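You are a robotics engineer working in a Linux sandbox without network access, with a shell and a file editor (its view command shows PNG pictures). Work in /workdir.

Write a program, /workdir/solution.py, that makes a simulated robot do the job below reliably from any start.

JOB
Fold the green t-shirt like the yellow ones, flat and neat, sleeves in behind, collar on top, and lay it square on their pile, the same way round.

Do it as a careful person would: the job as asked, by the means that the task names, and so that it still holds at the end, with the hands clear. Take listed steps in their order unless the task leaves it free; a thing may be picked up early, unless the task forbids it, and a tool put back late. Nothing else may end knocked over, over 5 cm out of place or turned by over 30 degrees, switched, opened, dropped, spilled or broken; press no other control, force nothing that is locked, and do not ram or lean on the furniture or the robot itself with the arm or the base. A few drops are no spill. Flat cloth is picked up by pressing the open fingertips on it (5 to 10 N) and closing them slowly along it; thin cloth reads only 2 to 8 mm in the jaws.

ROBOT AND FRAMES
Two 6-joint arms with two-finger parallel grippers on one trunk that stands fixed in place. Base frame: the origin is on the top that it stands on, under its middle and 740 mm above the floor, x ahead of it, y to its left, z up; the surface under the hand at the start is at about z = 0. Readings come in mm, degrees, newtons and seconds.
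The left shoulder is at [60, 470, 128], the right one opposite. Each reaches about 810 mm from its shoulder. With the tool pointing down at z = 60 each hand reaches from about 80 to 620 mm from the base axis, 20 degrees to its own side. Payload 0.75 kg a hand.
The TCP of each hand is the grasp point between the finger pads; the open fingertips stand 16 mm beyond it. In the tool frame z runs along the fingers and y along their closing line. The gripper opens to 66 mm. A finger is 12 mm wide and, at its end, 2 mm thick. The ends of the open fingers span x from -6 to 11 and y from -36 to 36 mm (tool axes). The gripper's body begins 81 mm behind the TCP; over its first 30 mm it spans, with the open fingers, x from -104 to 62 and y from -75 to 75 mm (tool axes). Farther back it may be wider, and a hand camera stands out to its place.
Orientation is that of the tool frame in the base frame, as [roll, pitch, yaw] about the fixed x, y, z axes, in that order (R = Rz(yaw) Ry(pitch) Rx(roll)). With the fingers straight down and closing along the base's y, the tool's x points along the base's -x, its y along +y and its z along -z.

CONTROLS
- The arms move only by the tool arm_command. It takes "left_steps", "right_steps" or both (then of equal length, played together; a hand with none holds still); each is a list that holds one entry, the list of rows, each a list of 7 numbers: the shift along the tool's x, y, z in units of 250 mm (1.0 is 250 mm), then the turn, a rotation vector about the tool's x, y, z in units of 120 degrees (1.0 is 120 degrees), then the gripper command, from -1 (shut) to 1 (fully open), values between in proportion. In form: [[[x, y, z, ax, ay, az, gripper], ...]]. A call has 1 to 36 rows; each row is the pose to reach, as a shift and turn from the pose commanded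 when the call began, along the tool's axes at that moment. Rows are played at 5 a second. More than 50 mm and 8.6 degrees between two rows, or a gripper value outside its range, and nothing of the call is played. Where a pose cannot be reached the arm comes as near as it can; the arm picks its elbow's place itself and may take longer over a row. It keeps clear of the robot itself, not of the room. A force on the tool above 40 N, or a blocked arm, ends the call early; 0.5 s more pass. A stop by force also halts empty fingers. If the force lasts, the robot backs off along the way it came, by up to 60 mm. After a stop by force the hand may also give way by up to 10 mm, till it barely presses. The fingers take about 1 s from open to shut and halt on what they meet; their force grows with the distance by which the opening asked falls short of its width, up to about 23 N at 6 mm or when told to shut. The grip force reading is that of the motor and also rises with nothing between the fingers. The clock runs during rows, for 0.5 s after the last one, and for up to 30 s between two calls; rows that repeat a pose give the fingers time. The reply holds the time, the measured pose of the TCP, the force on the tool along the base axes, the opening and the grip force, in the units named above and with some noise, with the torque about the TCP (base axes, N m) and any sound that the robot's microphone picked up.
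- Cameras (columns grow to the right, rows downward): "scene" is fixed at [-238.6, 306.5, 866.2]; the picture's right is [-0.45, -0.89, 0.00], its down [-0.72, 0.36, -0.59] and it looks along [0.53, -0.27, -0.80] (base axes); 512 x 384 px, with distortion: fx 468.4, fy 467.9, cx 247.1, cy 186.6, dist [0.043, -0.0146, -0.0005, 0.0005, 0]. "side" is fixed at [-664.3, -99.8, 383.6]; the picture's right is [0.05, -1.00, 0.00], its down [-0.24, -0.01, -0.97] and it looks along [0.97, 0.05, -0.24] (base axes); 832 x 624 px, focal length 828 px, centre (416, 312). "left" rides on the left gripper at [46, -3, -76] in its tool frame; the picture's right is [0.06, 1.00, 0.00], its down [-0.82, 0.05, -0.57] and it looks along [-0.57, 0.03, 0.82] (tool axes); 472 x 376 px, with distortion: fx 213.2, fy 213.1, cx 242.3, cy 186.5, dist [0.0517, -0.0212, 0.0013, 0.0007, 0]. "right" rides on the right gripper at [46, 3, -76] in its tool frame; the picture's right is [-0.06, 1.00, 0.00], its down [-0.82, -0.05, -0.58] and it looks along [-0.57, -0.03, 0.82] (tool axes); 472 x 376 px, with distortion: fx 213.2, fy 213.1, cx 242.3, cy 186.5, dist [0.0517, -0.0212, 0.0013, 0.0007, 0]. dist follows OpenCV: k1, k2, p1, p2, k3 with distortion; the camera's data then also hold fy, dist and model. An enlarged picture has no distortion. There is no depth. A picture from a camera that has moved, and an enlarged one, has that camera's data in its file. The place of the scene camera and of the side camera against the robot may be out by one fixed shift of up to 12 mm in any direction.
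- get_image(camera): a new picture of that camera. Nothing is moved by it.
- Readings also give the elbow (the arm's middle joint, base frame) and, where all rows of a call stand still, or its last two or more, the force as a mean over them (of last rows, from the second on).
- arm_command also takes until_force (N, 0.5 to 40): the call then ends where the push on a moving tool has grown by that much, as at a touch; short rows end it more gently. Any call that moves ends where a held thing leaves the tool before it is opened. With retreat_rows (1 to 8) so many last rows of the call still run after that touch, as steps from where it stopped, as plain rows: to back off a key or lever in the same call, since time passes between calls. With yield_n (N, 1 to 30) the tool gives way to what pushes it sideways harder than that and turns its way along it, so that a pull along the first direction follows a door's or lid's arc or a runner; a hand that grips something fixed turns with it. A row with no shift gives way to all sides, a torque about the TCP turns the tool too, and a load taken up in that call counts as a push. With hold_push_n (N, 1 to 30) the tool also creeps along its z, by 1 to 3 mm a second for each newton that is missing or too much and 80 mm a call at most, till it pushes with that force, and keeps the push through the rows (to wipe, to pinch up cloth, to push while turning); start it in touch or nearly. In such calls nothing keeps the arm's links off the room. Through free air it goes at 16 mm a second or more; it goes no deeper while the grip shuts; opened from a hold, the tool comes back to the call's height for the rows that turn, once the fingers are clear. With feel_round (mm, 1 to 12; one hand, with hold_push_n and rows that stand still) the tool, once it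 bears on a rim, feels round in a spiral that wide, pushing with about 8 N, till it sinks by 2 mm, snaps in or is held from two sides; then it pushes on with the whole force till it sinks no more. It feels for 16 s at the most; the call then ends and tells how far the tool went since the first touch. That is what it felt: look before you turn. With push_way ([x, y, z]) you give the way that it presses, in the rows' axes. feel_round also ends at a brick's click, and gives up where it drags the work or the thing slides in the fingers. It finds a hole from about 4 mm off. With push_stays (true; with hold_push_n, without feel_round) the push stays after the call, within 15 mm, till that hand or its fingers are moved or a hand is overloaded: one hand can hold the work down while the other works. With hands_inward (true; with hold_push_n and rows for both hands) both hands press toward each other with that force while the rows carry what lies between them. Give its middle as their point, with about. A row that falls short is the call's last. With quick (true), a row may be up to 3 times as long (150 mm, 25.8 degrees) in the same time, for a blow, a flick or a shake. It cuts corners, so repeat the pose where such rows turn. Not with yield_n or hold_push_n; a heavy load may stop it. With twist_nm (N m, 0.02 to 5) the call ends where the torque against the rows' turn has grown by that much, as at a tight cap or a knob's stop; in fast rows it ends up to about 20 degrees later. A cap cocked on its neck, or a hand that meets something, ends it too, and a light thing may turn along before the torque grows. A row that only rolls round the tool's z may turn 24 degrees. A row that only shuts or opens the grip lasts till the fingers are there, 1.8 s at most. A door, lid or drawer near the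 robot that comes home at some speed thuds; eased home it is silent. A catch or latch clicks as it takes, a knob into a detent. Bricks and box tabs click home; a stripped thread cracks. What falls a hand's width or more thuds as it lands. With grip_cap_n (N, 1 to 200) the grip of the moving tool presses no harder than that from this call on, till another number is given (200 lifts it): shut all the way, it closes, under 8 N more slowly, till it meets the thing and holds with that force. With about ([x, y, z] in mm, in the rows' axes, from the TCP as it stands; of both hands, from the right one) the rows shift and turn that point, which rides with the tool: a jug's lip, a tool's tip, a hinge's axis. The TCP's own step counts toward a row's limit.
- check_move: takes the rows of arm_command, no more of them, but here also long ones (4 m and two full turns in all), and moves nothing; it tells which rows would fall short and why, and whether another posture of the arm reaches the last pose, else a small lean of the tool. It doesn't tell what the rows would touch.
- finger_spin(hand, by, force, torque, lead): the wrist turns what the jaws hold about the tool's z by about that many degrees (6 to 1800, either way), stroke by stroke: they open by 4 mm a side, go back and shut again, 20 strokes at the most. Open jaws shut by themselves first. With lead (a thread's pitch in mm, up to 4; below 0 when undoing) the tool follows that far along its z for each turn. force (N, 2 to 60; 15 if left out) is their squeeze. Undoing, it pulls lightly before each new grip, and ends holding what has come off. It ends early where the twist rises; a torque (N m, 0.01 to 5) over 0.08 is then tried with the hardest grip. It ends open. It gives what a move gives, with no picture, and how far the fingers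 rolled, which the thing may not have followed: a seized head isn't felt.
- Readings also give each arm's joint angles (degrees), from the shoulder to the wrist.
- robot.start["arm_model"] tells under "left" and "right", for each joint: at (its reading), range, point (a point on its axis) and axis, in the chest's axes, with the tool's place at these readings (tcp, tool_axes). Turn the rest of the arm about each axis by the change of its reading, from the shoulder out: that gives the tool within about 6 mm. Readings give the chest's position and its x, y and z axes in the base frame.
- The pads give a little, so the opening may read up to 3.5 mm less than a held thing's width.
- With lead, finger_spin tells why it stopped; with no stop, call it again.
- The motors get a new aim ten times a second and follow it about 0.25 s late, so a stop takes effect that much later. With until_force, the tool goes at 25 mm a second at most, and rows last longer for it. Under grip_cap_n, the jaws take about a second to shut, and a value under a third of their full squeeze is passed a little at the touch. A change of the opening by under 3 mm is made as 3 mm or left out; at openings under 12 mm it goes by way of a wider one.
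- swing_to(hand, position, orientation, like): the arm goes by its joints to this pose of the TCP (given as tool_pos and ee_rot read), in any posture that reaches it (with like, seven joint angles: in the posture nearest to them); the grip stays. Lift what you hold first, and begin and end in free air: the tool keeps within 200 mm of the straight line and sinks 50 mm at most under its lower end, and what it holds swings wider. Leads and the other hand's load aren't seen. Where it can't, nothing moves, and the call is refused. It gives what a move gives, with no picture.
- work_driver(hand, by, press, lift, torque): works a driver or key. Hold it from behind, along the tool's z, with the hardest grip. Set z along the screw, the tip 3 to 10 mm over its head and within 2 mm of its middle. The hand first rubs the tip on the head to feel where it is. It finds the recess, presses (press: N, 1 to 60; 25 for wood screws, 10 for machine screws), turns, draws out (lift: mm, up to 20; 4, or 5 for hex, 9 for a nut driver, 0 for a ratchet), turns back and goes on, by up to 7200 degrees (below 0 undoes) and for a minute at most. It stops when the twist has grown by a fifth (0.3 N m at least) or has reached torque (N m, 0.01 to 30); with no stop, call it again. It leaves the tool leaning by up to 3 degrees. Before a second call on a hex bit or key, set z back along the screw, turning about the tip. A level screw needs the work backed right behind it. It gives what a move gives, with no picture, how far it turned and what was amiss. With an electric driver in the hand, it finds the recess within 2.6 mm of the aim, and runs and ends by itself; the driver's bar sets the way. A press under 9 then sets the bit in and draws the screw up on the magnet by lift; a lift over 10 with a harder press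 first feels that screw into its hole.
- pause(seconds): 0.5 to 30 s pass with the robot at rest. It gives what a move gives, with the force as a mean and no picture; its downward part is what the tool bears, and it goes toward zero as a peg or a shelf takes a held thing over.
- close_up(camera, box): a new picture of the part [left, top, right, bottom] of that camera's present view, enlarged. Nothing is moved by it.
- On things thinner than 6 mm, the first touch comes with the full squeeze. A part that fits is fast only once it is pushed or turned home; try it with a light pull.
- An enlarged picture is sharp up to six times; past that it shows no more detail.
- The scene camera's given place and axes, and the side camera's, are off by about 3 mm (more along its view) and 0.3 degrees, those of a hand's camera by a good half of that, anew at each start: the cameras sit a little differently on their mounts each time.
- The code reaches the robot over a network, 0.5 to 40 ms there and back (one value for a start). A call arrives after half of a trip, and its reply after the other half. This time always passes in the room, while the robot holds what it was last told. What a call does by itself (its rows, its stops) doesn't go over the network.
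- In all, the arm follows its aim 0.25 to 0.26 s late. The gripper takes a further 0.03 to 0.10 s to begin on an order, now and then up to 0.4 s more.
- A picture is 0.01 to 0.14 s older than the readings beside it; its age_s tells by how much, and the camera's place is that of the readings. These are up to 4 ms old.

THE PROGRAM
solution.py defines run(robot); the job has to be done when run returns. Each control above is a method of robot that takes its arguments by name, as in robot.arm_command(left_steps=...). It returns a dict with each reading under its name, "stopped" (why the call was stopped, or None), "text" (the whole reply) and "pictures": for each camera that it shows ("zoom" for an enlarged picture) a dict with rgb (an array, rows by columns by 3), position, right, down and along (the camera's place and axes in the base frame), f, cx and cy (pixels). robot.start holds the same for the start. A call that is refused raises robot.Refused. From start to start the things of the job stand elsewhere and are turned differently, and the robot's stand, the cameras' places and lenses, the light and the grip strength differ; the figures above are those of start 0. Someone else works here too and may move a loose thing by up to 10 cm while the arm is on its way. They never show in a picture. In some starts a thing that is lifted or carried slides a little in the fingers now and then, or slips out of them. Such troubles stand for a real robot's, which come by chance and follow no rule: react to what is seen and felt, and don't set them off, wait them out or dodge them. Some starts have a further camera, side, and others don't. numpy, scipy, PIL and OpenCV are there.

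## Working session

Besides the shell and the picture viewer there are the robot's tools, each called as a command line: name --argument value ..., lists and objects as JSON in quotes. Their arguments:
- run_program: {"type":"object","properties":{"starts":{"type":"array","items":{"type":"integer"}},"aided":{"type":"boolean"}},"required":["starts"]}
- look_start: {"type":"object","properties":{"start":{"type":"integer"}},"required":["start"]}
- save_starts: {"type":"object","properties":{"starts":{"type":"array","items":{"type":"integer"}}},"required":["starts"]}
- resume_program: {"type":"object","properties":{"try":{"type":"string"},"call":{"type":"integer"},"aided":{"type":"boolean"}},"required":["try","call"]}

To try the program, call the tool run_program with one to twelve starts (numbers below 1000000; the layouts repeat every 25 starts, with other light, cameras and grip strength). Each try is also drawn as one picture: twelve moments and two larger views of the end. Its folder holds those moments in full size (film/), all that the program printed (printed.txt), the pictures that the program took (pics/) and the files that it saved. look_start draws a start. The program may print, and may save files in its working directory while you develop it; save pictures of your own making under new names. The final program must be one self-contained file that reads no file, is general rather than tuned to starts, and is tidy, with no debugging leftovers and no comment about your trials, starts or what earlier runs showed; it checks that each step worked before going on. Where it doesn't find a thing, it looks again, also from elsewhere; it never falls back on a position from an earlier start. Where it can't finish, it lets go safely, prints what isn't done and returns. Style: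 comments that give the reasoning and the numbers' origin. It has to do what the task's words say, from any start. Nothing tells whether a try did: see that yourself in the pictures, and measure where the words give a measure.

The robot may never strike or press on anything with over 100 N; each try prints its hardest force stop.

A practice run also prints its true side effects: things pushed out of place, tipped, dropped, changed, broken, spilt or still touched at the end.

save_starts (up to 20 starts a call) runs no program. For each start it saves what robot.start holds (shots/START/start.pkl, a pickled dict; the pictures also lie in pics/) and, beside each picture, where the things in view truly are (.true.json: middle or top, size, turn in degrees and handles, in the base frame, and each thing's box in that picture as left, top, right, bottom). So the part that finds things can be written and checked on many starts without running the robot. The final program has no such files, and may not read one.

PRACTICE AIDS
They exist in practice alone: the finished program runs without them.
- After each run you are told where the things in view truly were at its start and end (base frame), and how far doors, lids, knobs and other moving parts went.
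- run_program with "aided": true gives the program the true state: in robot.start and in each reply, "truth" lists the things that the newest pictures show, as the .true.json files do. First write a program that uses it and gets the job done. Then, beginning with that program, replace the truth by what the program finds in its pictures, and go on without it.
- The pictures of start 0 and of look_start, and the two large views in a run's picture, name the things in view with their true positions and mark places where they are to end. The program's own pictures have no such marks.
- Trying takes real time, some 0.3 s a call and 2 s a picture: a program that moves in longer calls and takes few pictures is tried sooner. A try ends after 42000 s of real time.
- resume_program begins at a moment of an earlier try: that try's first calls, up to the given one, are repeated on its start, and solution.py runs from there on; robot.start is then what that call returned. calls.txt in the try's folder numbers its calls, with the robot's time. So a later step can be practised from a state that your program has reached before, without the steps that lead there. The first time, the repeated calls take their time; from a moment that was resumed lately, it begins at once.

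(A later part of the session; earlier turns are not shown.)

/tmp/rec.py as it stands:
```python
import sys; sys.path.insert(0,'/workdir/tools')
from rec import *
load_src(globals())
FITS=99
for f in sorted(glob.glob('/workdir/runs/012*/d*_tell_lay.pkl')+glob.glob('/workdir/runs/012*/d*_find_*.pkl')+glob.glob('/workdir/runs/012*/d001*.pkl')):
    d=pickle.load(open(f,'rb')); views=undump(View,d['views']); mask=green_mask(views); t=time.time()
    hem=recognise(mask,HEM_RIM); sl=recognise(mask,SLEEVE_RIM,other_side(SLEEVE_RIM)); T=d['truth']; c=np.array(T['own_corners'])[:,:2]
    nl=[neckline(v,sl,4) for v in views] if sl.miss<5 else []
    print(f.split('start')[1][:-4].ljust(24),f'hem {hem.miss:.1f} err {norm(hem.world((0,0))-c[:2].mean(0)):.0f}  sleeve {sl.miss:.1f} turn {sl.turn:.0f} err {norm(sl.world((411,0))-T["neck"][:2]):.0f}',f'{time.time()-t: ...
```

```bash
cd /workdir; cat src/a_head.py src/c_arms.py; cat dev/hooks.py; cat dev/b28.py
```

```text
"""Fold the green t-shirt like the yellow ones and lay it on their pile.

Units: mm, degrees, base frame.
"""
import contextlib
import itertools

import cv2
import numpy as np
from scipy import ndimage, optimize, special
from scipy.spatial.transform import Rotation as Rot

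HANDS = L, R = 'left', 'right'
SIDE, OTHER = {L: 1, R: -1}, {L: R, R: L}


class Setback(Exception):
    """A step did not work; the shirt has to be looked at anew."""


class Blocked(Setback):
    """A move was not begun, because it is out of reach or its way is not free."""


def demand(condition, complaint):
    if not condition:
        raise Setback(complaint)


def unit(degrees):
    return np.array([np.cos(np.radians(degrees)), np.sin(np.radians(degrees))])


def heading(v):
    return float(np.degrees(np.arctan2(v[1], v[0])))


def wrap(degrees, period=360):
    return (degrees + period / 2) % period - period / 2


def norm(v):
    return np.linalg.norm(v, axis=-1)


def at(xy, z):
    return np.array([xy[0], xy[1], z], float)


def placed(points, origin, turn):
    """Plane points, turned about zero and then shifted to origin."""
    c, s = unit(turn)
    return np.asarray(points, float) @ np.array([[c, s], [-s, c]]) + origin


def along(points, spacing=8.):
    """Evenly spread points on a line through the given ones."""
    return np.vstack([np.linspace(a, b, int(norm(np.subtract(b, a)) / spacing) + 1, endpoint=False)
                      for a, b in zip(points, points[1:])])


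class Lie:
    """How a thing lies: the origin and heading of its own frame on the table."""

    def __init__(self, origin, turn):
        self.origin, self.turn = origin, turn

    def world(self, points):
        return placed(points, self.origin, self.turn)

    def own(self, points):
        return placed(points - self.origin, 0, -self.turn)

# -------------------------------------------------------------------- moving
GRIP = 20.    # N; asked for as a force, the grip is as firm on a thin wad as on a thick one


class Pose:
    """Where a hand's fingertips are to be, its yaw and lean (see tool_axes), and its opening."""

    def __init__(self, tip, yaw, lean=(0, 0), opening=OPEN):
        self.tip, self.lean = np.array(tip, float), np.array(lean, float)
        self.yaw, self.opening = yaw, opening

    def but(self, **changes):
        return Pose(**{**vars(self), **changes})

    def moved(self, xy=(0, 0), z=0., **changes):
        return self.but(tip=self.tip + at(xy, z), **changes)

    def toward(self, other, part):
        return Pose(**{k: v + (vars(other)[k] - v) * part for k, v in vars(self).items()})


class Arms:
    """Moves the hands through poses of the base frame and keeps track of what was commanded."""

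    def __init__(self, robot):
        self.robot, self.reading = robot, robot.start
        self.offsets, self.room = {h: np.zeros(6) for h in HANDS}, None
        self.commanded = {h: self.read_pose(h) for h in HANDS}
        self.pose = {h: Pose(self.tip(h), heading(-self.commanded[h][1][:2, 0]), opening=self.width(h))
                     for h in HANDS}

    def read_pose(self, hand):
        return (np.array(self.reading[hand + '_tool_pos'], float),
                Rot.from_euler('xyz', self.reading[hand + '_ee_rot'], degrees=True).as_matrix())

    def tip(self, hand):
        """Where the fingertips truly are: the reading, corrected by the joints' offsets."""
        q = joint_angles(hand, self.reading)
        tcp, axes = forward(hand, q + self.offsets[hand])
        return self.read_pose(hand)[0] + tcp - forward(hand, q)[0] + FINGERTIP * axes[:, 2]

    def width(self, hand):
        return self.reading[hand + '_gripper_width']

    def holds(self, hand):
        """Empty jaws shut to 0.0; the thinnest pinch of cloth reads over a millimetre."""
        return self.pose[hand].opening == 0 and self.width(hand) > 0.6

    def body(self, hand):
        return body(hand, joint_angles(hand, self.reading) + self.offsets[hand])

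    def clearance(self, bodies):
        gaps = [self.room.clearance(balls) for balls in bodies.values()] if self.room else []
        return min([gap_between(*bodies.values())] + gaps)

    def joints_for(self, hand, pose, most_tilt=130):
        """Joint readings for a pose. The tool tilts outward to get high or far, and inward to bend the wrist."""
        upright, across = tool_axes(pose.yaw, pose.lean), at(unit(azimuth(hand, pose.tip) - 90), 0)
        tilt, swing = 0., 3.
        while abs(tilt) <= most_tilt and abs(swing) > .3:
            axes = turned(upright, tilt * across)
            q = inverse(hand, pose.tip - FINGERTIP * axes[:, 2], axes)
            if q is not None:
                q -= self.offsets[hand]
                if in_reach(q):
                    return q
            if (q is not None and wrist_too_straight(q)) == (swing > 0):
                swing /= -2
            tilt += swing
        return None

    def gets_to(self, hand, tip):
        """Whether a hand reaches a point with 3 mm to spare, and keeps off its own turret there."""
        way = azimuth(hand, tip)
        return (norm((tip - SHOULDER[hand])[:2]) > TURRET + 25
                and self.joints_for(hand, Pose(tip + at(3 * unit(way), 0), way)) is not None)

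    def move(self, *legs, step=45., **touch):
        """Go through the legs (hand -> Pose; 'step' -> mm a row) on straight lines, both hands at once."""
        hands = [h for h in HANDS if any(h in leg for leg in legs)]
        if not hands:
            return
        now, aims = dict(self.pose), []
        for leg in legs:
            end = {h: leg.get(h, now[h]) for h in hands}
            count = max(max(norm(end[h].tip - now[h].tip) / leg.get('step', step),
                            norm(at(end[h].lean - now[h].lean, end[h].yaw - now[h].yaw)) / 7.5)
                        for h in hands)
            count = max(int(np.ceil(count)), 1)
            aims += [{h: now[h].toward(end[h], k / count) for h in hands} for k in range(1, count + 1)]
            now = end
        rows = self.rows_for(aims)
        for first in range(0, len(rows), 36):
            self.play(rows[first:first + 36], touch)

    def rows_for(self, aims):
        """hand -> (TCP, axes, Pose) for each row, with rows added where a step would be too long."""
        rows, last = [], dict(self.commanded)
        bodies = {h: self.body(h) for h in HANDS}
        # A hand that is already too close to something may still move away from it.
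        least = min(self.clearance(bodies) - 5, -5)
        for aim in aims:
            goal = {}
            for hand, pose in aim.items():
                q = self.joints_for(hand, pose)
                if q is None:
                    raise Blocked(f'the {hand} hand cannot reach {pose.tip.round()}')
                goal[hand], bodies[hand] = forward(hand, q), body(hand, q + self.offsets[hand])
            if self.clearance(bodies) < least:
                raise Blocked('the way of a hand is not free')
            shift = {h: goal[h][0] - last[h][0] for h in aim}
            turn = {h: Rot.from_matrix(goal[h][1] @ last[h][1].T).as_rotvec(degrees=True) for h in aim}
            count = 1 + int(max(max(norm(shift[h]) / 49.5, norm(turn[h]) / 8.5) for h in aim))
            for part in np.arange(1, count + 1) / count:
                rows.append({h: (last[h][0] + part * shift[h], turned(last[h][1], part * turn[h]), aim[h])
                             for h in aim})
            last = goal
        return rows

    def play(self, rows, touch):
        steps = {}
        for hand in rows[0]:
            origin, frame = self.commanded[hand]
            steps[hand + '_steps'] = [[
                [*map(float, frame.T @ (pos - origin) / 250),
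                 *map(float, Rot.from_matrix(frame.T @ axes).as_rotvec(degrees=True) / 120),
                 float(np.clip(2 * pose.opening / OPEN - 1, -1, 1))]
                for pos, axes, pose in (row[hand] for row in rows)]]
        try:
            self.reading = self.robot.arm_command(**steps, **touch, grip_cap_n=GRIP)
        except self.robot.Refused as refusal:
            raise Blocked(str(refusal)) from refusal
        # Lag and friction leave a hand up to 30 mm off its aim; more than that is a row that fell short.
        short = ('out of reach' in self.reading['text']
                 or max(norm(self.read_pose(h)[0] - rows[-1][h][0]) for h in rows[0]) > 45)
        if not (self.reading['stopped'] or short):
            for hand, (pos, axes, pose) in rows[-1].items():
                self.commanded[hand], self.pose[hand] = (pos, axes), pose
            return
        reached = min(rows, key=lambda row: sum(norm(self.read_pose(h)[0] - row[h][0]) for h in row))
        for hand, (pos, axes, pose) in reached.items():
            # A stop makes the reading the new aim; a touch on the way down leaves the aim on that way.
            self.commanded[hand] = (at(pos, self.read_pose(hand)[0][2]), axes) if touch else self.read_pose(hand)
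            self.pose[hand] = pose.but(tip=self.tip(hand))
        raise Setback(self.reading['stopped'] or 'a hand fell short of its aim')
# ---- development hooks
import pickle, time, os, re, functools
np.set_printoptions(precision=0, suppress=True, linewidth=250)
LOG = open('log.txt', 'w'); T0 = time.time(); DEV = {'robot': None, 'n': 0, 'truth': None, 'depth': 0, 'folder': None}
_m = re.search(r'start(\d+)', os.getcwd()); START = int(_m.group(1)) if _m else 0
def log(*a): print(*a, file=LOG, flush=True)
def now(): return DEV['folder'].arms.reading['time'] if DEV['folder'] else 0
def note_truth(r):
    for t in r.get('truth') or []:
        if 'green' in t['name']: DEV['truth'] = t
        elif 'yellow' in t['name'] and t['centre'][2] > 25: DEV['pile'] = t
def tstr():
    t = DEV['truth']
    return '' if not t else f"corners {np.round(t['own_corners']).astype(int).tolist()} neck {np.round(t['neck']).astype(int).tolist()} open {t.get('lies_open')} top {t.get('top_z')} pile {(DEV.get('pile') or {}).get('centre')} {(DEV.get('pile') or {}).get('yaw')}"
class Spy:
    def __init__(s, robot): s.r = robot; s.start = robot.start; s.Refused = robot.Refused; s.calls = 0
    def arm_command(s, **k):
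        if time.time() - T0 > CAP: raise TimeUp
        k.update(EXTRA); t = time.time(); r = s.r.arm_command(**k); s.calls += 1
        A = DEV['folder'].arms; MOVES.append(dict(cmd=dict(A.commanded), steps=k, reading={q: v for q, v in r.items() if q not in ('pictures', 'truth')}, stack=list(STACK))); pickle.dump(MOVES, open('moves.pkl', 'wb'))
        n = len(next(v for q, v in k.items() if q.endswith('steps'))[0])
        log('  ' * DEV['depth'] + f"#{s.calls} t={r['time']:.1f} rows {n} real {time.time() - t:.0f}", *(f"{h[0]} {np.round(r[h + '_tool_pos'])} w {r[h + '_gripper_width']} g {r[h + '_grip_force']} Fz {r[h + '_ft_force'][2]:.0f}" for h in HANDS if h + '_steps' in k), r['stopped'] or '')
        s.last = k; return r
    def get_image(s, camera):
        r = s.r.get_image(camera=camera); s.calls += 1; note_truth(r); return r
    def close_up(s, **k):
        s.calls += 1; return s.r.close_up(**k)
EXTRA = {}; CAP = 8000; MOVES = []; SIDE_CAM = None
class TimeUp(Exception): pass
def dump(tag, **k):
    f = DEV['folder']; DEV['n'] += 1
    pickle.dump(dict(tag=tag, t=now(), truth=DEV['truth'], pile=DEV.get('pile'), views=[dict(vars(v)) for v in f.views], **k), open(f"d{DEV['n']:03d}_{tag}.pkl", 'wb'))
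def snap(tag):
    f = DEV['folder']; DEV['n'] += 1
    ims = [f.robot.get_image(camera=c)['pictures'][c]['rgb'] for c in ('scene', 'side') if c in f.robot.start['pictures'] or SIDE_CAM]
    ims = [cv2.resize(i, (i.shape[1] * 624 // i.shape[0], 624)) for i in ims]
    cv2.imwrite(f"s{DEV['n']:03d}_{tag}.jpg", np.hstack(ims)[..., ::-1]); log('  ' * DEV['depth'] + f"SNAP {DEV['n']} {tag}", tstr())
STACK = []
def plain(v):
    if isinstance(v, Lie): return ('lie', v.origin, v.turn, getattr(v, 'rim', None), {k: getattr(v, k) for k in ('length', 'width', 'stray', 'miss') if hasattr(v, k)})
    if isinstance(v, (tuple, list)): return [plain(x) for x in v]
    if isinstance(v, np.ndarray) and v.size > 12: return v
    return v
def brief(v):
    if isinstance(v, Pile): return f'Pile({np.round(v.origin)},{v.turn:.1f},{v.whole} top{v.top:.0f})'
    if isinstance(v, Lie): return f'Lie({np.round(v.origin)},{v.turn:.1f},m{getattr(v, "miss", 0):.1f})'
    if isinstance(v, Pose): return f'P({np.round(v.tip)},y{v.yaw:.0f},l{np.round(v.lean)})'
    if isinstance(v, dict): return '{' + ','.join(f'{k}:{brief(x)}' for k, x in v.items()) + '}'
    if isinstance(v, (tuple, list)): return '(' + ','.join(brief(x) for x in v) + ')'
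    if isinstance(v, np.ndarray): return str(np.round(v)) if v.size <= 12 else f'area {v.sum() * CELL ** 2:.0f}' if v.dtype == bool else f'abs50/90/max {np.percentile(abs(v), (50, 90, 100))}'
    if isinstance(v, (float, np.floating)): return f'{v:.1f}'
    return 'fn' if callable(v) else type(v).__name__ if isinstance(v, View) else str(v)
STAGES = {'take_far_corners', 'lay_by_sleeves', 'fold_in_half', 'swap_hands', 'check_half', 'fold_onto_pile', 'flaws', 'recover'}
def save_state(name, args):
    f = DEV['folder']; A = f.arms
    if not hasattr(f, 'robot'): return
    room = dict(vars(f.room)); room['pile'] = dict(vars(f.room.pile))
    pickle.dump(dict(stage=name, t=now(), args=plain(args), errors=f.errors, room=room, views=[dict(vars(v)) for v in f.views], commanded=A.commanded, offsets=A.offsets,
                     pose={h: vars(p) for h, p in A.pose.items()}, reading={k: v for k, v in A.reading.items() if k != 'pictures'}), open(f'state{f.robot.calls:03d}_{name}.pkl', 'wb'))
def trace(cls, name, dumps=False):
    fn = getattr(cls, name)
    @functools.wraps(fn)
    def wrapped(self, *a, **k):
        if isinstance(self, Skills): DEV['folder'] = self
        if name in STAGES: save_state(name, [x for x in a if not isinstance(x, Exception)])
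        log('  ' * DEV['depth'] + f'> {name}', brief(a), f't={now():.0f} real={time.time() - T0:.0f}'); DEV['depth'] += 1; STACK.append(name); out = None
        try:
            out = fn(self, *a, **k); return out
        except Setback as e:
            if not getattr(e, 'seen', 0): e.seen = 1; log('  ' * DEV['depth'] + 'SETBACK', e)
            raise
        finally:
            DEV['depth'] -= 1; STACK.pop()
            if out is not None: log('  ' * DEV['depth'] + f'< {name}', brief(out))
            if dumps: dump(name, out=plain(out), args=[plain(x) for x in a if isinstance(x, (Lie, np.ndarray))], poses={h: vars(p) for h, p in DEV['folder'].arms.pose.items()})
    setattr(cls, name, wrapped)
for _n, _f in list(vars(Folder).items()):
    if callable(_f) and not _n.startswith('_'): trace(Folder, _n, _n in ('look_over', 'fold_in_half', 'flaws', 'take_fold_line'))
for _n in ('get_bearings', 'pinch', 'nip', 'release', 'guide', 'carry', 'pat'): trace(Skills, _n, _n in ('get_bearings', 'pinch'))
_move = Arms.move
def _snapping_move(self, *legs, **k):
    try: return _move(self, *legs, **k)
    finally:
        if STACK and STACK[-1] in SNAP_IN or STACK and STACK[-1] == 'nip' and any(self.pose[h].opening == 0 and h in legs[-1] for h in HANDS) and 'step' in legs[-1]: snap([s for s in STACK if s not in ('guide', 'lay', 'pinch', 'hoist')][-1]); log('  ' * DEV['depth'] + 'POSES', brief(self.pose), 'TIPS', *(np.round(self.tip(h)) for h in HANDS))
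Arms.move = _snapping_move
SNAP_IN = {'guide', 'release'}
def watch(name, show):
    fn = globals()[name]
    def wrapped(*a, **k):
        out = fn(*a, **k); log('  ' * DEV['depth'] + '= ' + name, show(a, out)); return out
    globals()[name] = wrapped
def _neck(a, out):
    DEV['n'] += 1; pickle.dump(dict(view=dict(vars(a[0])), lie=plain(a[1]), out=out, truth=DEV['truth']), open(f"n{DEV['n']:03d}_neck.pkl", 'wb')); return f'{out:.3f} {a[0].camera}'
watch('neckline', _neck); watch('crease', lambda a, o: f'b {a[2]} a {o:.0f}'); watch('waist_edge', lambda a, o: f'{a[2]} {brief(o)}')
watch('recognise', lambda a, o: f'{len(a[1])} {brief(o)}')
_update = Room.update
def _logged_update(self, views):
    _update(self, views); log('  ' * DEV['depth'] + 'ROOM', brief(self.pile), 'basket', np.round(spots(self.to_basket < 0).mean(0)) if (self.to_basket < 0).any() else None, (DEV.get('pile') or {}).get('centre'), (DEV.get('pile') or {}).get('yaw'))
Room.update = _logged_update
_flaws = Folder.flaws
def _zooming_flaws(self):
    out = _flaws(self); pile = self.room.pile; DEV['n'] += 1
    box = np.array([at(pile.origin + (p - pile.origin) * 1.35, z) for p in pile.outline() for z in (0, 90)])
    for cam in ('scene', 'side'):
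            v = self.pictures(cam)[0]; uv = v.pixels(box); b = np.clip(np.r_[uv.min(0), uv.max(0)], 0, np.tile(v.rgb.shape[1::-1], 2))
            cv2.imwrite(f"zoom_{DEV['n']:03d}_{cam}.jpg", self.robot.close_up(camera=cam, box=[int(e) for e in b])['pictures']['zoom']['rgb'][..., ::-1])
    log('FLAWS', out); return out
Folder.flaws = _zooming_flaws
_run = run
def run(robot):
    note_truth(robot.start); variant()
    try: _run(Spy(robot))
    except TimeUp: log('TIME UP')
    snap('end'); f = DEV['folder']; log('PILE', vars(f.room.pile), DEV.get('pile')); log('END', now(), time.time() - T0, DEV['truth'])
def variant(): pass

def unplain(v):
    if isinstance(v, tuple) and v and v[0] == 'lie':
        m = Match.__new__(Match) if v[3] is not None else Lie.__new__(Lie)
        vars(m).update(origin=v[1], turn=v[2], rim=v[3], **v[4]); return m
    return [unplain(x) for x in v] if isinstance(v, list) else v
def restore(robot, path):
    s = pickle.load(open(path, 'rb')); make = lambda cls, d: (lambda o: (vars(o).update(d), o)[1])(cls.__new__(cls))
    room = make(Room, {**s['room'], 'pile': make(Pile, s['room']['pile'])})
    arms = make(Arms, dict(robot=robot, reading=s['reading'], offsets=s['offsets'], room=room, commanded=s['commanded'], pose={h: Pose(**p) for h, p in s['pose'].items()}))
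    DEV['folder'] = make(Folder, dict(robot=robot, arms=arms, errors=s['errors'], room=room, views=[make(View, v) for v in s['views']]))
    return DEV['folder'], unplain(s['args'])
# ---- batch variant: the real checks; stop after the first packet; two starts exercise the fallbacks
CAP = 7000; PATIENCE = 215
REDO, SWAP = (806,), (812,)
_front = Folder.shows_front; SEEN = {'front': 0, 'flaws': 0}
def _logged_front(self, half):
    seen = _front(self, half); t = DEV['truth']; SEEN['front'] += 1
    log('FRONT seen', seen, 'true', t and half.own(np.array(t['own_corners'][3][:2]))[1] > 0)
    if START in SWAP:
        if SEEN['front'] == 1: return False
        raise TimeUp
    return seen
Folder.shows_front = _logged_front
_flaws2, _shake = Folder.flaws, Folder.shake_out
def _forced_flaws(self):
    global PATIENCE
    out = _flaws2(self); SEEN['flaws'] += 1
    if START in REDO: PATIENCE = 1000; return out + ['forced']
    return out
def _stopping_shake(self, hand):
    _shake(self, hand)
    if SEEN['flaws'] and START in REDO: self.look_over(); raise TimeUp
Folder.flaws, Folder.shake_out = _forced_flaws, _stopping_shake
```

```bash
cd /workdir; cat src/f_room.py; cat src/e_see.py; cat tools/dbg1.py; cat tools/kin_all.sh
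```

```text
# ------------------------------------------------------------------ the room
# Balls (x, y, z, radius in the tool frame) that hold fingers, rail, camera, bracket and wrist.
BALLS = np.array([(0, 0, -8, 24), (0, 22, -48, 24), (0, -22, -48, 24), (0, 48, -100, 30),
                  (0, -48, -100, 30), (36, 0, -100, 32), (-40, 0, -100, 32), (-80, 0, -100, 28),
                  (0, 0, -150, 45), (0, 0, -200, 48)], float)
# The robot's mast leans back from a post at the origin. Radii and heights as the cameras show them.
MAST, MAST_SLOPE, POST, POST_TOP, BASKET_RIM = 28., .33, 48., 110., 72.
ARM_FOOT, TURRET, TURRET_TOP = 115., 65., 200.    # each arm stands on a plate and turns on a turret
# How far from its shoulder a hand gets: upright, to pinch, and leaning, to put cloth down.
REACH, LONG_REACH, NEAREST = 610., 700., 185.


def body(hand, q):
    """Middles and radii of the balls round a hand and its forearm at the joint angles q."""
    tcp, axes = forward(hand, q)
    wrist, along = tcp - HAND * axes[:, 2], (rot_z(q[0]) @ rot_y(q[1] + q[2]))[:, 2]
    forearm = wrist - np.outer((60, 120, 180, 240), along)
    return np.vstack([tcp + BALLS[:, :3] @ axes.T, forearm]), np.r_[BALLS[:, 3], [42] * 4]


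def gap_between(one, other):
    return (norm(one[0][:, None] - other[0]) - one[1][:, None] - other[1]).min()


class Room:
    """What the shirt and the hands must keep clear of: wall, basket, pile and the robot's feet."""

    def __init__(self, views):
        self.far, self.pile = far_edge(views), Pile(views)
        self.drab = fuse(views, drabness, BASKET_RIM)
        self.to_basket = np.full(self.drab.shape, 1000.)
        self.update(views)

    def update(self, views):
        """Find pile and basket anew, for they may have been moved, and map the free part of the table."""
        with contextlib.suppress(Setback):
            pile = Pile(views, self.pile)
            if pile.whole:
                self.pile = pile
        # At the rim's height, the foot of the wall shows up to 40 mm before the table's edge.
        ahead = ((MAP_X > 200) & (MAP_X < self.far - 45))[:, None] & (abs(MAP_Y) < 530)
        drab = cv2.GaussianBlur(fuse(views, drabness, BASKET_RIM, self.drab), (0, 0), 2)
        basket = largest((drab > 0) & ahead, 35)
        if basket.any():
            self.to_basket = signed_distance(basket)
        table = plane(MAP_X, MAP_Y, 0)[..., :2]
        self.to_pile = signed_distance(filled(self.pile.outline()))
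        # Dragged cloth takes the pile along, and the basket turns it over. Behind the post the table may end.
        self.free = np.min([self.to_basket - 15, self.to_pile - 5, self.far - table[..., 0], table[..., 0] + POST,
                            norm(table) - POST] + [norm(table - SHOULDER[h][:2]) - ARM_FOOT for h in HANDS], 0)

    def ground(self, xy, doubt):
        """Height of what the cloth lies on at this point; within doubt of the pile's edge, the table."""
        return self.pile.top if lookup(self.to_pile, [xy])[0] < -doubt else 0.

    def clearance(self, balls):
        """How far a body keeps off wall, basket and robot, and all but its fingers off pile and table."""
        middles, radii = balls
        xy, z = middles[:, :2], middles[:, 2]
        mast = np.hypot(xy[:, 0] + MAST_SLOPE * np.maximum(z - POST_TOP, 0), xy[:, 1]) - MAST
        solid = np.min([self.far + 12 - xy[:, 0], np.maximum(lookup(self.to_basket, xy), z - BASKET_RIM),
                        np.maximum(norm(xy) - POST, z - POST_TOP), mast]
                       + [np.maximum(norm(xy - SHOULDER[h][:2]) - TURRET, z - TURRET_TOP) for h in HANDS], 0)
        below = np.minimum(np.maximum(lookup(self.to_pile, xy), z - self.pile.top), z)
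        return min((solid - radii).min(), (below - radii)[3:].min())

    def access(self, hand, xy, reach=REACH):
        """By how many mm points on the table lie within the part where this hand can work."""
        out = norm(xy - SHOULDER[hand][:2])
        return np.min([reach - out, out - NEAREST, self.far - 50 - xy[..., 0], norm(xy) - POST - 25,
                       lookup(self.to_basket, xy) - 50], 0)

    def place(self, outline, visits, headings, curtain=None):
        """Origin and heading that give an outline the most room, with its visits in reach.

        A visit is a hand, a point in the outline's frame and that hand's reach there. The curtain
        (hand -> point) is where the cloth hangs down before it is laid, between mast and wall.
        """
        rim = along(np.vstack([outline, outline[:1]]), 30)
        cover = np.vstack([rim] + [rim.mean(0) + part * (rim[::2] - rim.mean(0)) for part in (.25, .6)])
        origins = plane(np.arange(90, self.far, 7.5), np.arange(-400, 400, 7.5), 0)[..., :2].reshape(-1, 2)
        options = []
        for turn in headings:
            margins = [lookup(self.free, origins[:, None] + placed(cover, 0, turn)).min(1)]
            # Cloth may brush a thing but a hand must get there: its margins count double.
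            margins += [2 * self.access(hand, origins + placed(point, 0, turn), reach)
                        for hand, point, reach in visits]
            if curtain:
                hanging = origins[:, None] + placed(along(list(curtain.values()), 30), 0, turn)
                margins.append(np.maximum(hanging[..., 0], abs(hanging[..., 1])).min(1) - POST)
                for hand, point in curtain.items():
                    top = origins + placed(point, 0, turn)
                    out = norm(top - SHOULDER[hand][:2])
                    margins += [2 * (LONG_REACH - out), 2 * (out - 120), 2 * (self.far - 25 - top[:, 0])]
            score = -special.logsumexp(-np.array(margins) / 10, axis=0)    # a soft minimum
            options.append((score.max(), turn, score.argmax()))
        _, turn, best = max(options)
        return Lie(origins[best].astype(float), turn)

# -------------------------------------------------------------------- seeing
CELL = 2.5    # mm; about what a hand camera resolves from 450 mm up
MAP_X, MAP_Y = np.arange(-160, 800, CELL), np.arange(-560, 660, CELL)
FOLDED, THICK = np.array([229., 189.]), 21.    # length, width and thickness of a folded yellow shirt


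def cells(points):
    """Row and column of plane points in a map of the table."""
    return (np.asarray(points, float) - (MAP_X[0], MAP_Y[0])) / CELL


def spots(mask):
    """The plane points of the set cells of a map."""
    return np.argwhere(mask) * CELL + (MAP_X[0], MAP_Y[0])


def outline_of(mask):
    return spots(mask & ~ndimage.binary_erosion(mask))


def lookup(table_map, points):
    return ndimage.map_coordinates(table_map, np.moveaxis(cells(points), -1, 0), order=1, mode='nearest')


def filled(polygon):
    mask = np.zeros((len(MAP_X), len(MAP_Y)), np.uint8)
    cv2.fillPoly(mask, [np.int32(np.round(16 * cells(polygon)[:, ::-1]))], 1, shift=4)
    return mask > 0


def signed_distance(mask):
    """mm to the outline of a mask, below zero inside it."""
    outside, inside = (cv2.distanceTransform(np.uint8(m), cv2.DIST_L2, cv2.DIST_MASK_PRECISE)
                       for m in (~mask, mask))
    return CELL * np.where(mask, .5 - inside, outside - .5)


def largest(mask, thinnest=3, share=1.):
    """The largest patch of a mask and those with at least that share of its area.

    They come without holes and without parts thinner than so many cells.
    """
    mask = cv2.morphologyEx(np.uint8(mask), cv2.MORPH_OPEN, np.ones((thinnest, thinnest), np.uint8))
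    outlines = cv2.findContours(mask, cv2.RETR_EXTERNAL, cv2.CHAIN_APPROX_SIMPLE)[0]
    areas = [cv2.contourArea(outline) for outline in outlines]
    kept = [outline for outline, area in zip(outlines, areas) if area >= share * max(areas)]
    return cv2.drawContours(np.zeros_like(mask), kept, -1, 1, -1) > 0


def tone(rgb):
    """Hue (0 red, 1 yellow), less its rise with brightness. It parts table, wall and yellow shirts."""
    return (rgb[..., 1] - rgb[..., 2]) / np.maximum(rgb[..., 0] - rgb[..., 2], 1) - 0.0016 * rgb[..., 0]


def saturation(rgb):
    return 1 - rgb.min(-1) / np.maximum(rgb.max(-1), 1)


def table_look(view):
    """Tone, saturation and red of the table in a view: cast and exposure differ among pictures."""
    rgb, seen = view.sample(plane(np.arange(-50, 560, 10), np.arange(-400, 400, 10), 0))
    wood = rgb[seen & (saturation(rgb) > .3) & (rgb[..., 0] > np.maximum(rgb[..., 1], 100))]
    if len(wood) < 50:
        return None
    # The tone is taken below the median, since a part of these samples may lie on the yellow shirts.
    return np.percentile(tone(wood), 40), np.median(saturation(wood)), np.median(wood[:, 0])


def greenness(rgb, table=None):
    """+1 on the shirt, -1 off it: nothing else on the table is more green than both red and blue."""
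    excess = (rgb[..., 1] - np.maximum(rgb[..., 0], rgb[..., 2] + 3)) / (rgb[..., 1] + 10)
    return np.clip(excess / 0.08, -1, 1)


def yellowness(rgb, table):
    """The yellow shirts' tone lies 0.13 to 0.2 above the table's; dark pixels have no sure tone."""
    score = np.clip((tone(rgb) - table[0] - 0.08) / 0.03, -1, 1)
    vivid = (saturation(rgb) > 0.65 * table[1]) & (rgb[..., 0] > np.maximum(rgb[..., 1], 110))
    return np.where(vivid, score, -1)


def drabness(rgb, table):
    """The basket has under 0.65 of the table's saturation or, in its own shadow, of its brightness."""
    likeness = np.minimum(saturation(rgb) / table[1], rgb[..., 0] / table[2])
    return np.where(greenness(rgb) < 1, np.clip((.71 - likeness) / .06, -1, 1), -1)


def bareness(rgb, table):
    """The wall's tone lies 0.12 below the table's, and the wall is darker."""
    return np.clip((tone(rgb) + 0.0016 * (rgb[..., 0] - 200) - table[0] + 0.12) / 0.04, -1, 1)


def fuse(views, measure, height, before=None):
    """A map of a measure (-1 to 1) on the level plane at that height; 0 where nothing was seen.

    An earlier map counts as much as a hand's view at 50 degrees from the vertical.
    """
    grid = plane(MAP_X, MAP_Y, height)
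    total, weights = (np.zeros(grid.shape[:2]), 1e-5) if before is None else (4e-3 * before, 4e-3)
    for view in views:
        table = table_look(view)
        if table is None and measure is not greenness:
            continue
        rgb, seen = view.sample(grid)
        score = measure(rgb, table)
        # The robot is black or dark grey: it hides the table rather than tells about it.
        bright = rgb.max(-1)
        robot = (bright < 30) | ((bright < 110) & (saturation(rgb) < .3)) | (rgb[..., 2] > rgb[..., 1])
        seen &= ~(robot & (score < .5))
        # Near and steep views count most: they are the sharpest and err least with height.
        ray = grid - np.float32(view.pos)
        far2 = (ray * ray).sum(-1)
        weight = seen * (view.focal[0] ** 2 * ray[..., 2] ** 4 / far2 ** 3) ** 1.5
        total, weights = total + weight * score, weights + weight
    return np.float32(total / weights)


def far_edge(views):
    """x of the table's far edge, where the wall begins."""
    profile = fuse(views, bareness, 0)[:, abs(MAP_Y + 80) < 260].mean(1)
    return MAP_X[np.cumsum(profile * (MAP_X > 350)).argmax()]


def shading(view, grid):
    """Fine shading without the overall brightness, and where it is in view."""
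    rgb, seen = view.sample(grid)
    light = np.log(rgb.sum(-1) + 20)
    return cv2.GaussianBlur(light, (0, 0), 1) - cv2.GaussianBlur(light, (0, 0), 4), seen


class Pile(Lie):
    """The top yellow shirt: its middle, the heading of its collar and the height of its top."""

    def __init__(self, views, known=None):
        self.top = known.top if known else 2 * THICK
        self.find_outline(views, known.turn if known else 0)
        if known:
            return
        steep = [v for v in views if v.camera in HANDS
                 and norm(v.pos[:2] - self.origin) < 1.2 * (v.pos[2] - self.top)]
        # The collar is the only marked shading on the shirt; it lies a third of a shirt below the top.
        level = max(np.arange(15., 100, 2), key=lambda z: self.agreement(steep, z))
        self.top = THICK * round(level / THICK + 1 / 3)
        self.find_outline(views, 0)
        marks, count = 0, 1e-3
        for texture, seen in (shading(view, self.grid(level)) for view in steep):
            seen = ndimage.binary_erosion(seen, iterations=6, border_value=1)
            marks, count = marks + (abs(texture) * seen).sum(1), count + seen.sum(1)
        thirds = np.array_split(marks / count, 3) if steep else [np.zeros(1)] * 3
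        if thirds[0].mean() > thirds[2].mean():
            self.find_outline(views, self.turn + 180)

    def find_outline(self, views, facing):
        yellow = fuse(views, yellowness, self.top - THICK / 3)
        core = largest(cv2.GaussianBlur(yellow, (0, 0), 1) > 0, 15)
        # The core is free of streaks of light grain; the collar's tips lie within 15 mm of it.
        points = spots(largest((yellow > 0) & (signed_distance(core) < 15)))
        demand(len(points) * CELL ** 2 > 100 ** 2, 'the yellow pile is not in view')
        _, size, turn = cv2.minAreaRect(np.float32(points))
        self.turn = wrap(facing + wrap(turn + 90 * (size[1] > size[0]) - facing, 180))
        low, high = np.percentile(placed(points, 0, -self.turn), (.3, 99.7), axis=0)
        # Its shaded round edges are not seen as yellow, nor are the slender ends of the collar's tips.
        low, high = low - (2, 5), high + (11, 5)
        self.whole = high[0] - low[0] > FOLDED[0] - 14 and abs(high[1] - low[1] - FOLDED[1]) < 14
        # Where only the scene camera sees the near end, that end's face seems to add to the length.
        low[0] = max(low[0], high[0] - FOLDED[0] - 3)
        self.origin = placed((low + high) / 2, 0, self.turn)

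    def grid(self, height):
        """Points on the shirt, 30 mm in from its edges."""
        half = FOLDED / 2 - 30
        grid = plane(np.arange(-half[0], half[0], 1.5), np.arange(-half[1], half[1], 1.5), height)
        grid[..., :2] = self.world(grid[..., :2])
        return grid

    def agreement(self, views, height):
        """How well the views' shading coincides at that height; it is best at the true top."""
        layers = [np.clip(texture, -.05, .05) * seen
                  for texture, seen in (shading(v, self.grid(height)) for v in views)]
        return (sum(layers) ** 2 - sum(layer ** 2 for layer in layers)).sum() if layers else 0

    def outline(self):
        return self.world(FOLDED / 2 * [(1, 1), (-1, 1), (-1, -1), (1, -1)])
import sys; sys.path.insert(0,'/workdir/tools')
from rec import *
load_src(globals())
np.set_printoptions(precision=0,suppress=True,linewidth=200)
def restore(path,robot=None):
    s = pickle.load(open(path, 'rb')); make = lambda cls, d: (lambda o: (vars(o).update(d), o)[1])(cls.__new__(cls))
    room = make(Room, {**s['room'], 'pile': make(Pile, s['room']['pile'])})
    arms = make(Arms, dict(robot=robot, reading=s['reading'], offsets=s['offsets'], room=room, commanded=s['commanded'], pose={h: Pose(**p) for h, p in s['pose'].items()}))
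    return make(Folder, dict(robot=robot, arms=arms, errors=s['errors'], room=room, views=[make(View, v) for v in s['views']])), s
if __name__=='__main__':
    F,s=restore('runs/028_start806/state208_recover.pkl'); A=F.arms
    cl=Arms.clearance
    def show(self,b):
        print('gap %.0f'%gap_between(*b.values()),[round(self.room.clearance(x)) for x in b.values()]); 
        m,r=b[L]; xy,z=m[:,:2],m[:,2]; print('   mast',np.hypot(xy[:, 0] + MAST_SLOPE * np.maximum(z - POST_TOP, 0), xy[:, 1]) - MAST-r,'post',np.maximum(norm(xy) - POST, z - POST_TOP)-r)
        return cl(self,b)
    Arms.clearance=show; Arms.play=lambda *a:print('played')
    try: F.release(L,R)
    except Setback as e: print(e)
#!/bin/bash
# kin_all.sh SEED PAR layouts...
S=$1; P=$2; shift; shift
echo "$@" | tr ' ' '\n' | xargs -P $P -I{} sh -c "SOL=/tmp/sol_kin.py KIN=1 OMP_NUM_THREADS=1 python3 tools/sim.py {} $S 2>&1 | tail -4 | cut -c1-200 | sed \"s/^/{}: /\""
```

```bash
cd /workdir; python3 tools/dbg1.py 2>&1 | tail -20; cat tools/rec.py; cat tools/build.py; grep -n "recognise\|SETBACK\|> take_corner\|> lay_by\|> shake_out" runs/028_start803/log.txt | cut -c1-200; ls runs/028_start803 | grep -v "^s0\|^s1" | tr '\n' ' '
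```

```text
gap 36 [28, 15]
   mast [123.  88. 122.  48. 131.  67. 111. 143.  74.  80. 105. 136. 173. 214.] post [103.  68. 101.  28.  93.  36.  86. 122.  33.  52.  90. 121. 152. 184.]
gap 42 [25, 15]
   mast [119.  84. 122.  48. 131.  67. 112. 144.  75.  82. 109. 140. 178. 220.] post [ 99.  64.  97.  25.  89.  32.  83. 119.  31.  63.  99. 130. 160. 190.]
gap 42 [25, 15]
   mast [119.  84. 122.  48. 131.  67. 112. 144.  75.  82. 109. 140. 178. 220.] post [ 99.  64.  97.  25.  89.  32.  83. 119.  31.  63.  99. 130. 160. 190.]
gap 48 [23, 7]
   mast [112.  80. 120.  50. 130.  66. 114. 147.  78.  87. 116. 149. 188. 231.] post [ 92.  59.  91.  23.  84.  33.  80. 118.  44.  76. 112. 141. 171. 200.]
gap 54 [22, -1]
   mast [106.  79. 118.  54. 131.  66. 116. 150.  82.  93. 124. 158. 199. 243.] post [ 85.  53.  85.  22.  80.  47.  79. 117.  57.  90. 124. 153. 181. 210.]
gap 60 [22, -9]
   mast [103.  79. 117.  58. 131.  66. 120. 154.  86.  99. 132. 168. 209. 254.] post [ 79.  49.  79.  22.  81.  60.  78. 117.  71. 103. 136. 164. 191. 219.]
the way of a hand is not free
import sys; sys.path.insert(0,'/workdir/tools')
from lib import *
def undump(View,ds):
    out=[]
    for d in ds:
        v=View.__new__(View); v.__dict__.update(d); out.append(v)
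    return out
class FakeRobot:
    start={'pictures':{'scene':0,'left':0,'right':0,'side':0}}
class FakeArms:
    robot=FakeRobot()
"""build.py [dev file]: concatenates src/ (and a dev hook file) into solution.py"""
import sys,glob
s=''.join(open(f).read() for f in sorted(glob.glob('/workdir/src/[a-y]_*.py')))
for f in sys.argv[1:]: s+='\n\n'+open(f).read()
open('/workdir/solution.py','w').write(s)
20:      = recognise 1 None
21:      = recognise 2 None
23:        > take_corner (()) t=52 real=250
34:      > shake_out (left) t=63 real=611
78:      = recognise 1 None
79:      = recognise 2 Lie([634. -99.],140.5,m2.7)
80:      > lay_by_sleeves (Lie([634. -99.],140.5,m2.7)) t=106 real=2002
110:      = recognise 1 Lie([230.  64.],1.9,m1.8)
148:      SETBACK the shoulders did not come to lie flat
160:    SETBACK it does not lie on the pile
168:      = recognise 1 None
169:      = recognise 2 Lie([ 147. -255.],50.8,m3.8)
170:      > lay_by_sleeves (Lie([ 147. -255.],50.8,m3.8)) t=190 real=3542
200:      = recognise 1 Lie([280.  26.],-22.5,m3.9)
204:        > take_corner (([508. 290.],[ 509. -202.])) t=221 real=4196
215:      > shake_out (left) t=232 real=4321
259:      = recognise 1 None
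260:      = recognise 2 Lie([662. 172.],-132.6,m2.9)
261:      > lay_by_sleeves (Lie([662. 172.],-132.6,m2.9)) t=273 real=5120
263:          SETBACK a corner of the shirt is not where it should be
274:      = recognise 1 None
276:        > take_corner (()) t=284 real=5154
287:      > shake_out (left) t=296 real=5248
331:      = recognise 1 None
332:      = recognise 2 Lie([660. 200.],-129.6,m3.4)
333:      > lay_by_sleeves (Lie([660. 200.],-129.6,m3.4)) t=342 real=6303
335:          SETBACK a corner of the shirt is not where it should be
346:      = recognise 1 None
348:        > take_corner (()) t=352 real=6335
359:      > shake_out (left) t=365 real=6419
403:      = recognise 1 None
404:      = recognise 2 Lie([644. 246.],-126.9,m2.9)
405:      > lay_by_sleeves (Lie([644. 246.],-126.9,m2.9)) t=409 real=6999
407:          SETBACK a corner of the shirt is not where it should be
calls.txt d001_get_bearings.pkl d002_look_over.pkl d004_pinch.pkl d008_pinch.pkl d012_look_over.pkl d014_pinch.pkl d018_look_over.pkl d020_pinch.pkl d024_look_over.pkl d025_fold_in_half.pkl d027_flaws.pkl d028_look_over.pkl d030_pinch.pkl d034_look_over.pkl d036_pinch.pkl d040_pinch.pkl d044_look_over.pkl d045_pinch.pkl d047_look_over.pkl d049_pinch.pkl d053_pinch.pkl d057_look_over.pkl d058_pinch.pkl d060_look_over.pkl d062_pinch.pkl d066_pinch.pkl d070_look_over.pkl d071_pinch.pkl film film.png log.txt moves.pkl pics printed.txt solution.py state042_take_far_corners.pkl state080_lay_by_sleeves.pkl state107_fold_in_half.pkl state134_recover.pkl state137_flaws.pkl state152_lay_by_sleeves.pkl state186_take_far_corners.pkl state224_lay_by_sleeves.pkl state224_recover.pkl state243_take_far_corners.pkl state281_lay_by_sleeves.pkl state281_recover.pkl state300_take_far_corners.pkl state338_lay_by_sleeves.pkl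 state338_recover.pkl 
```

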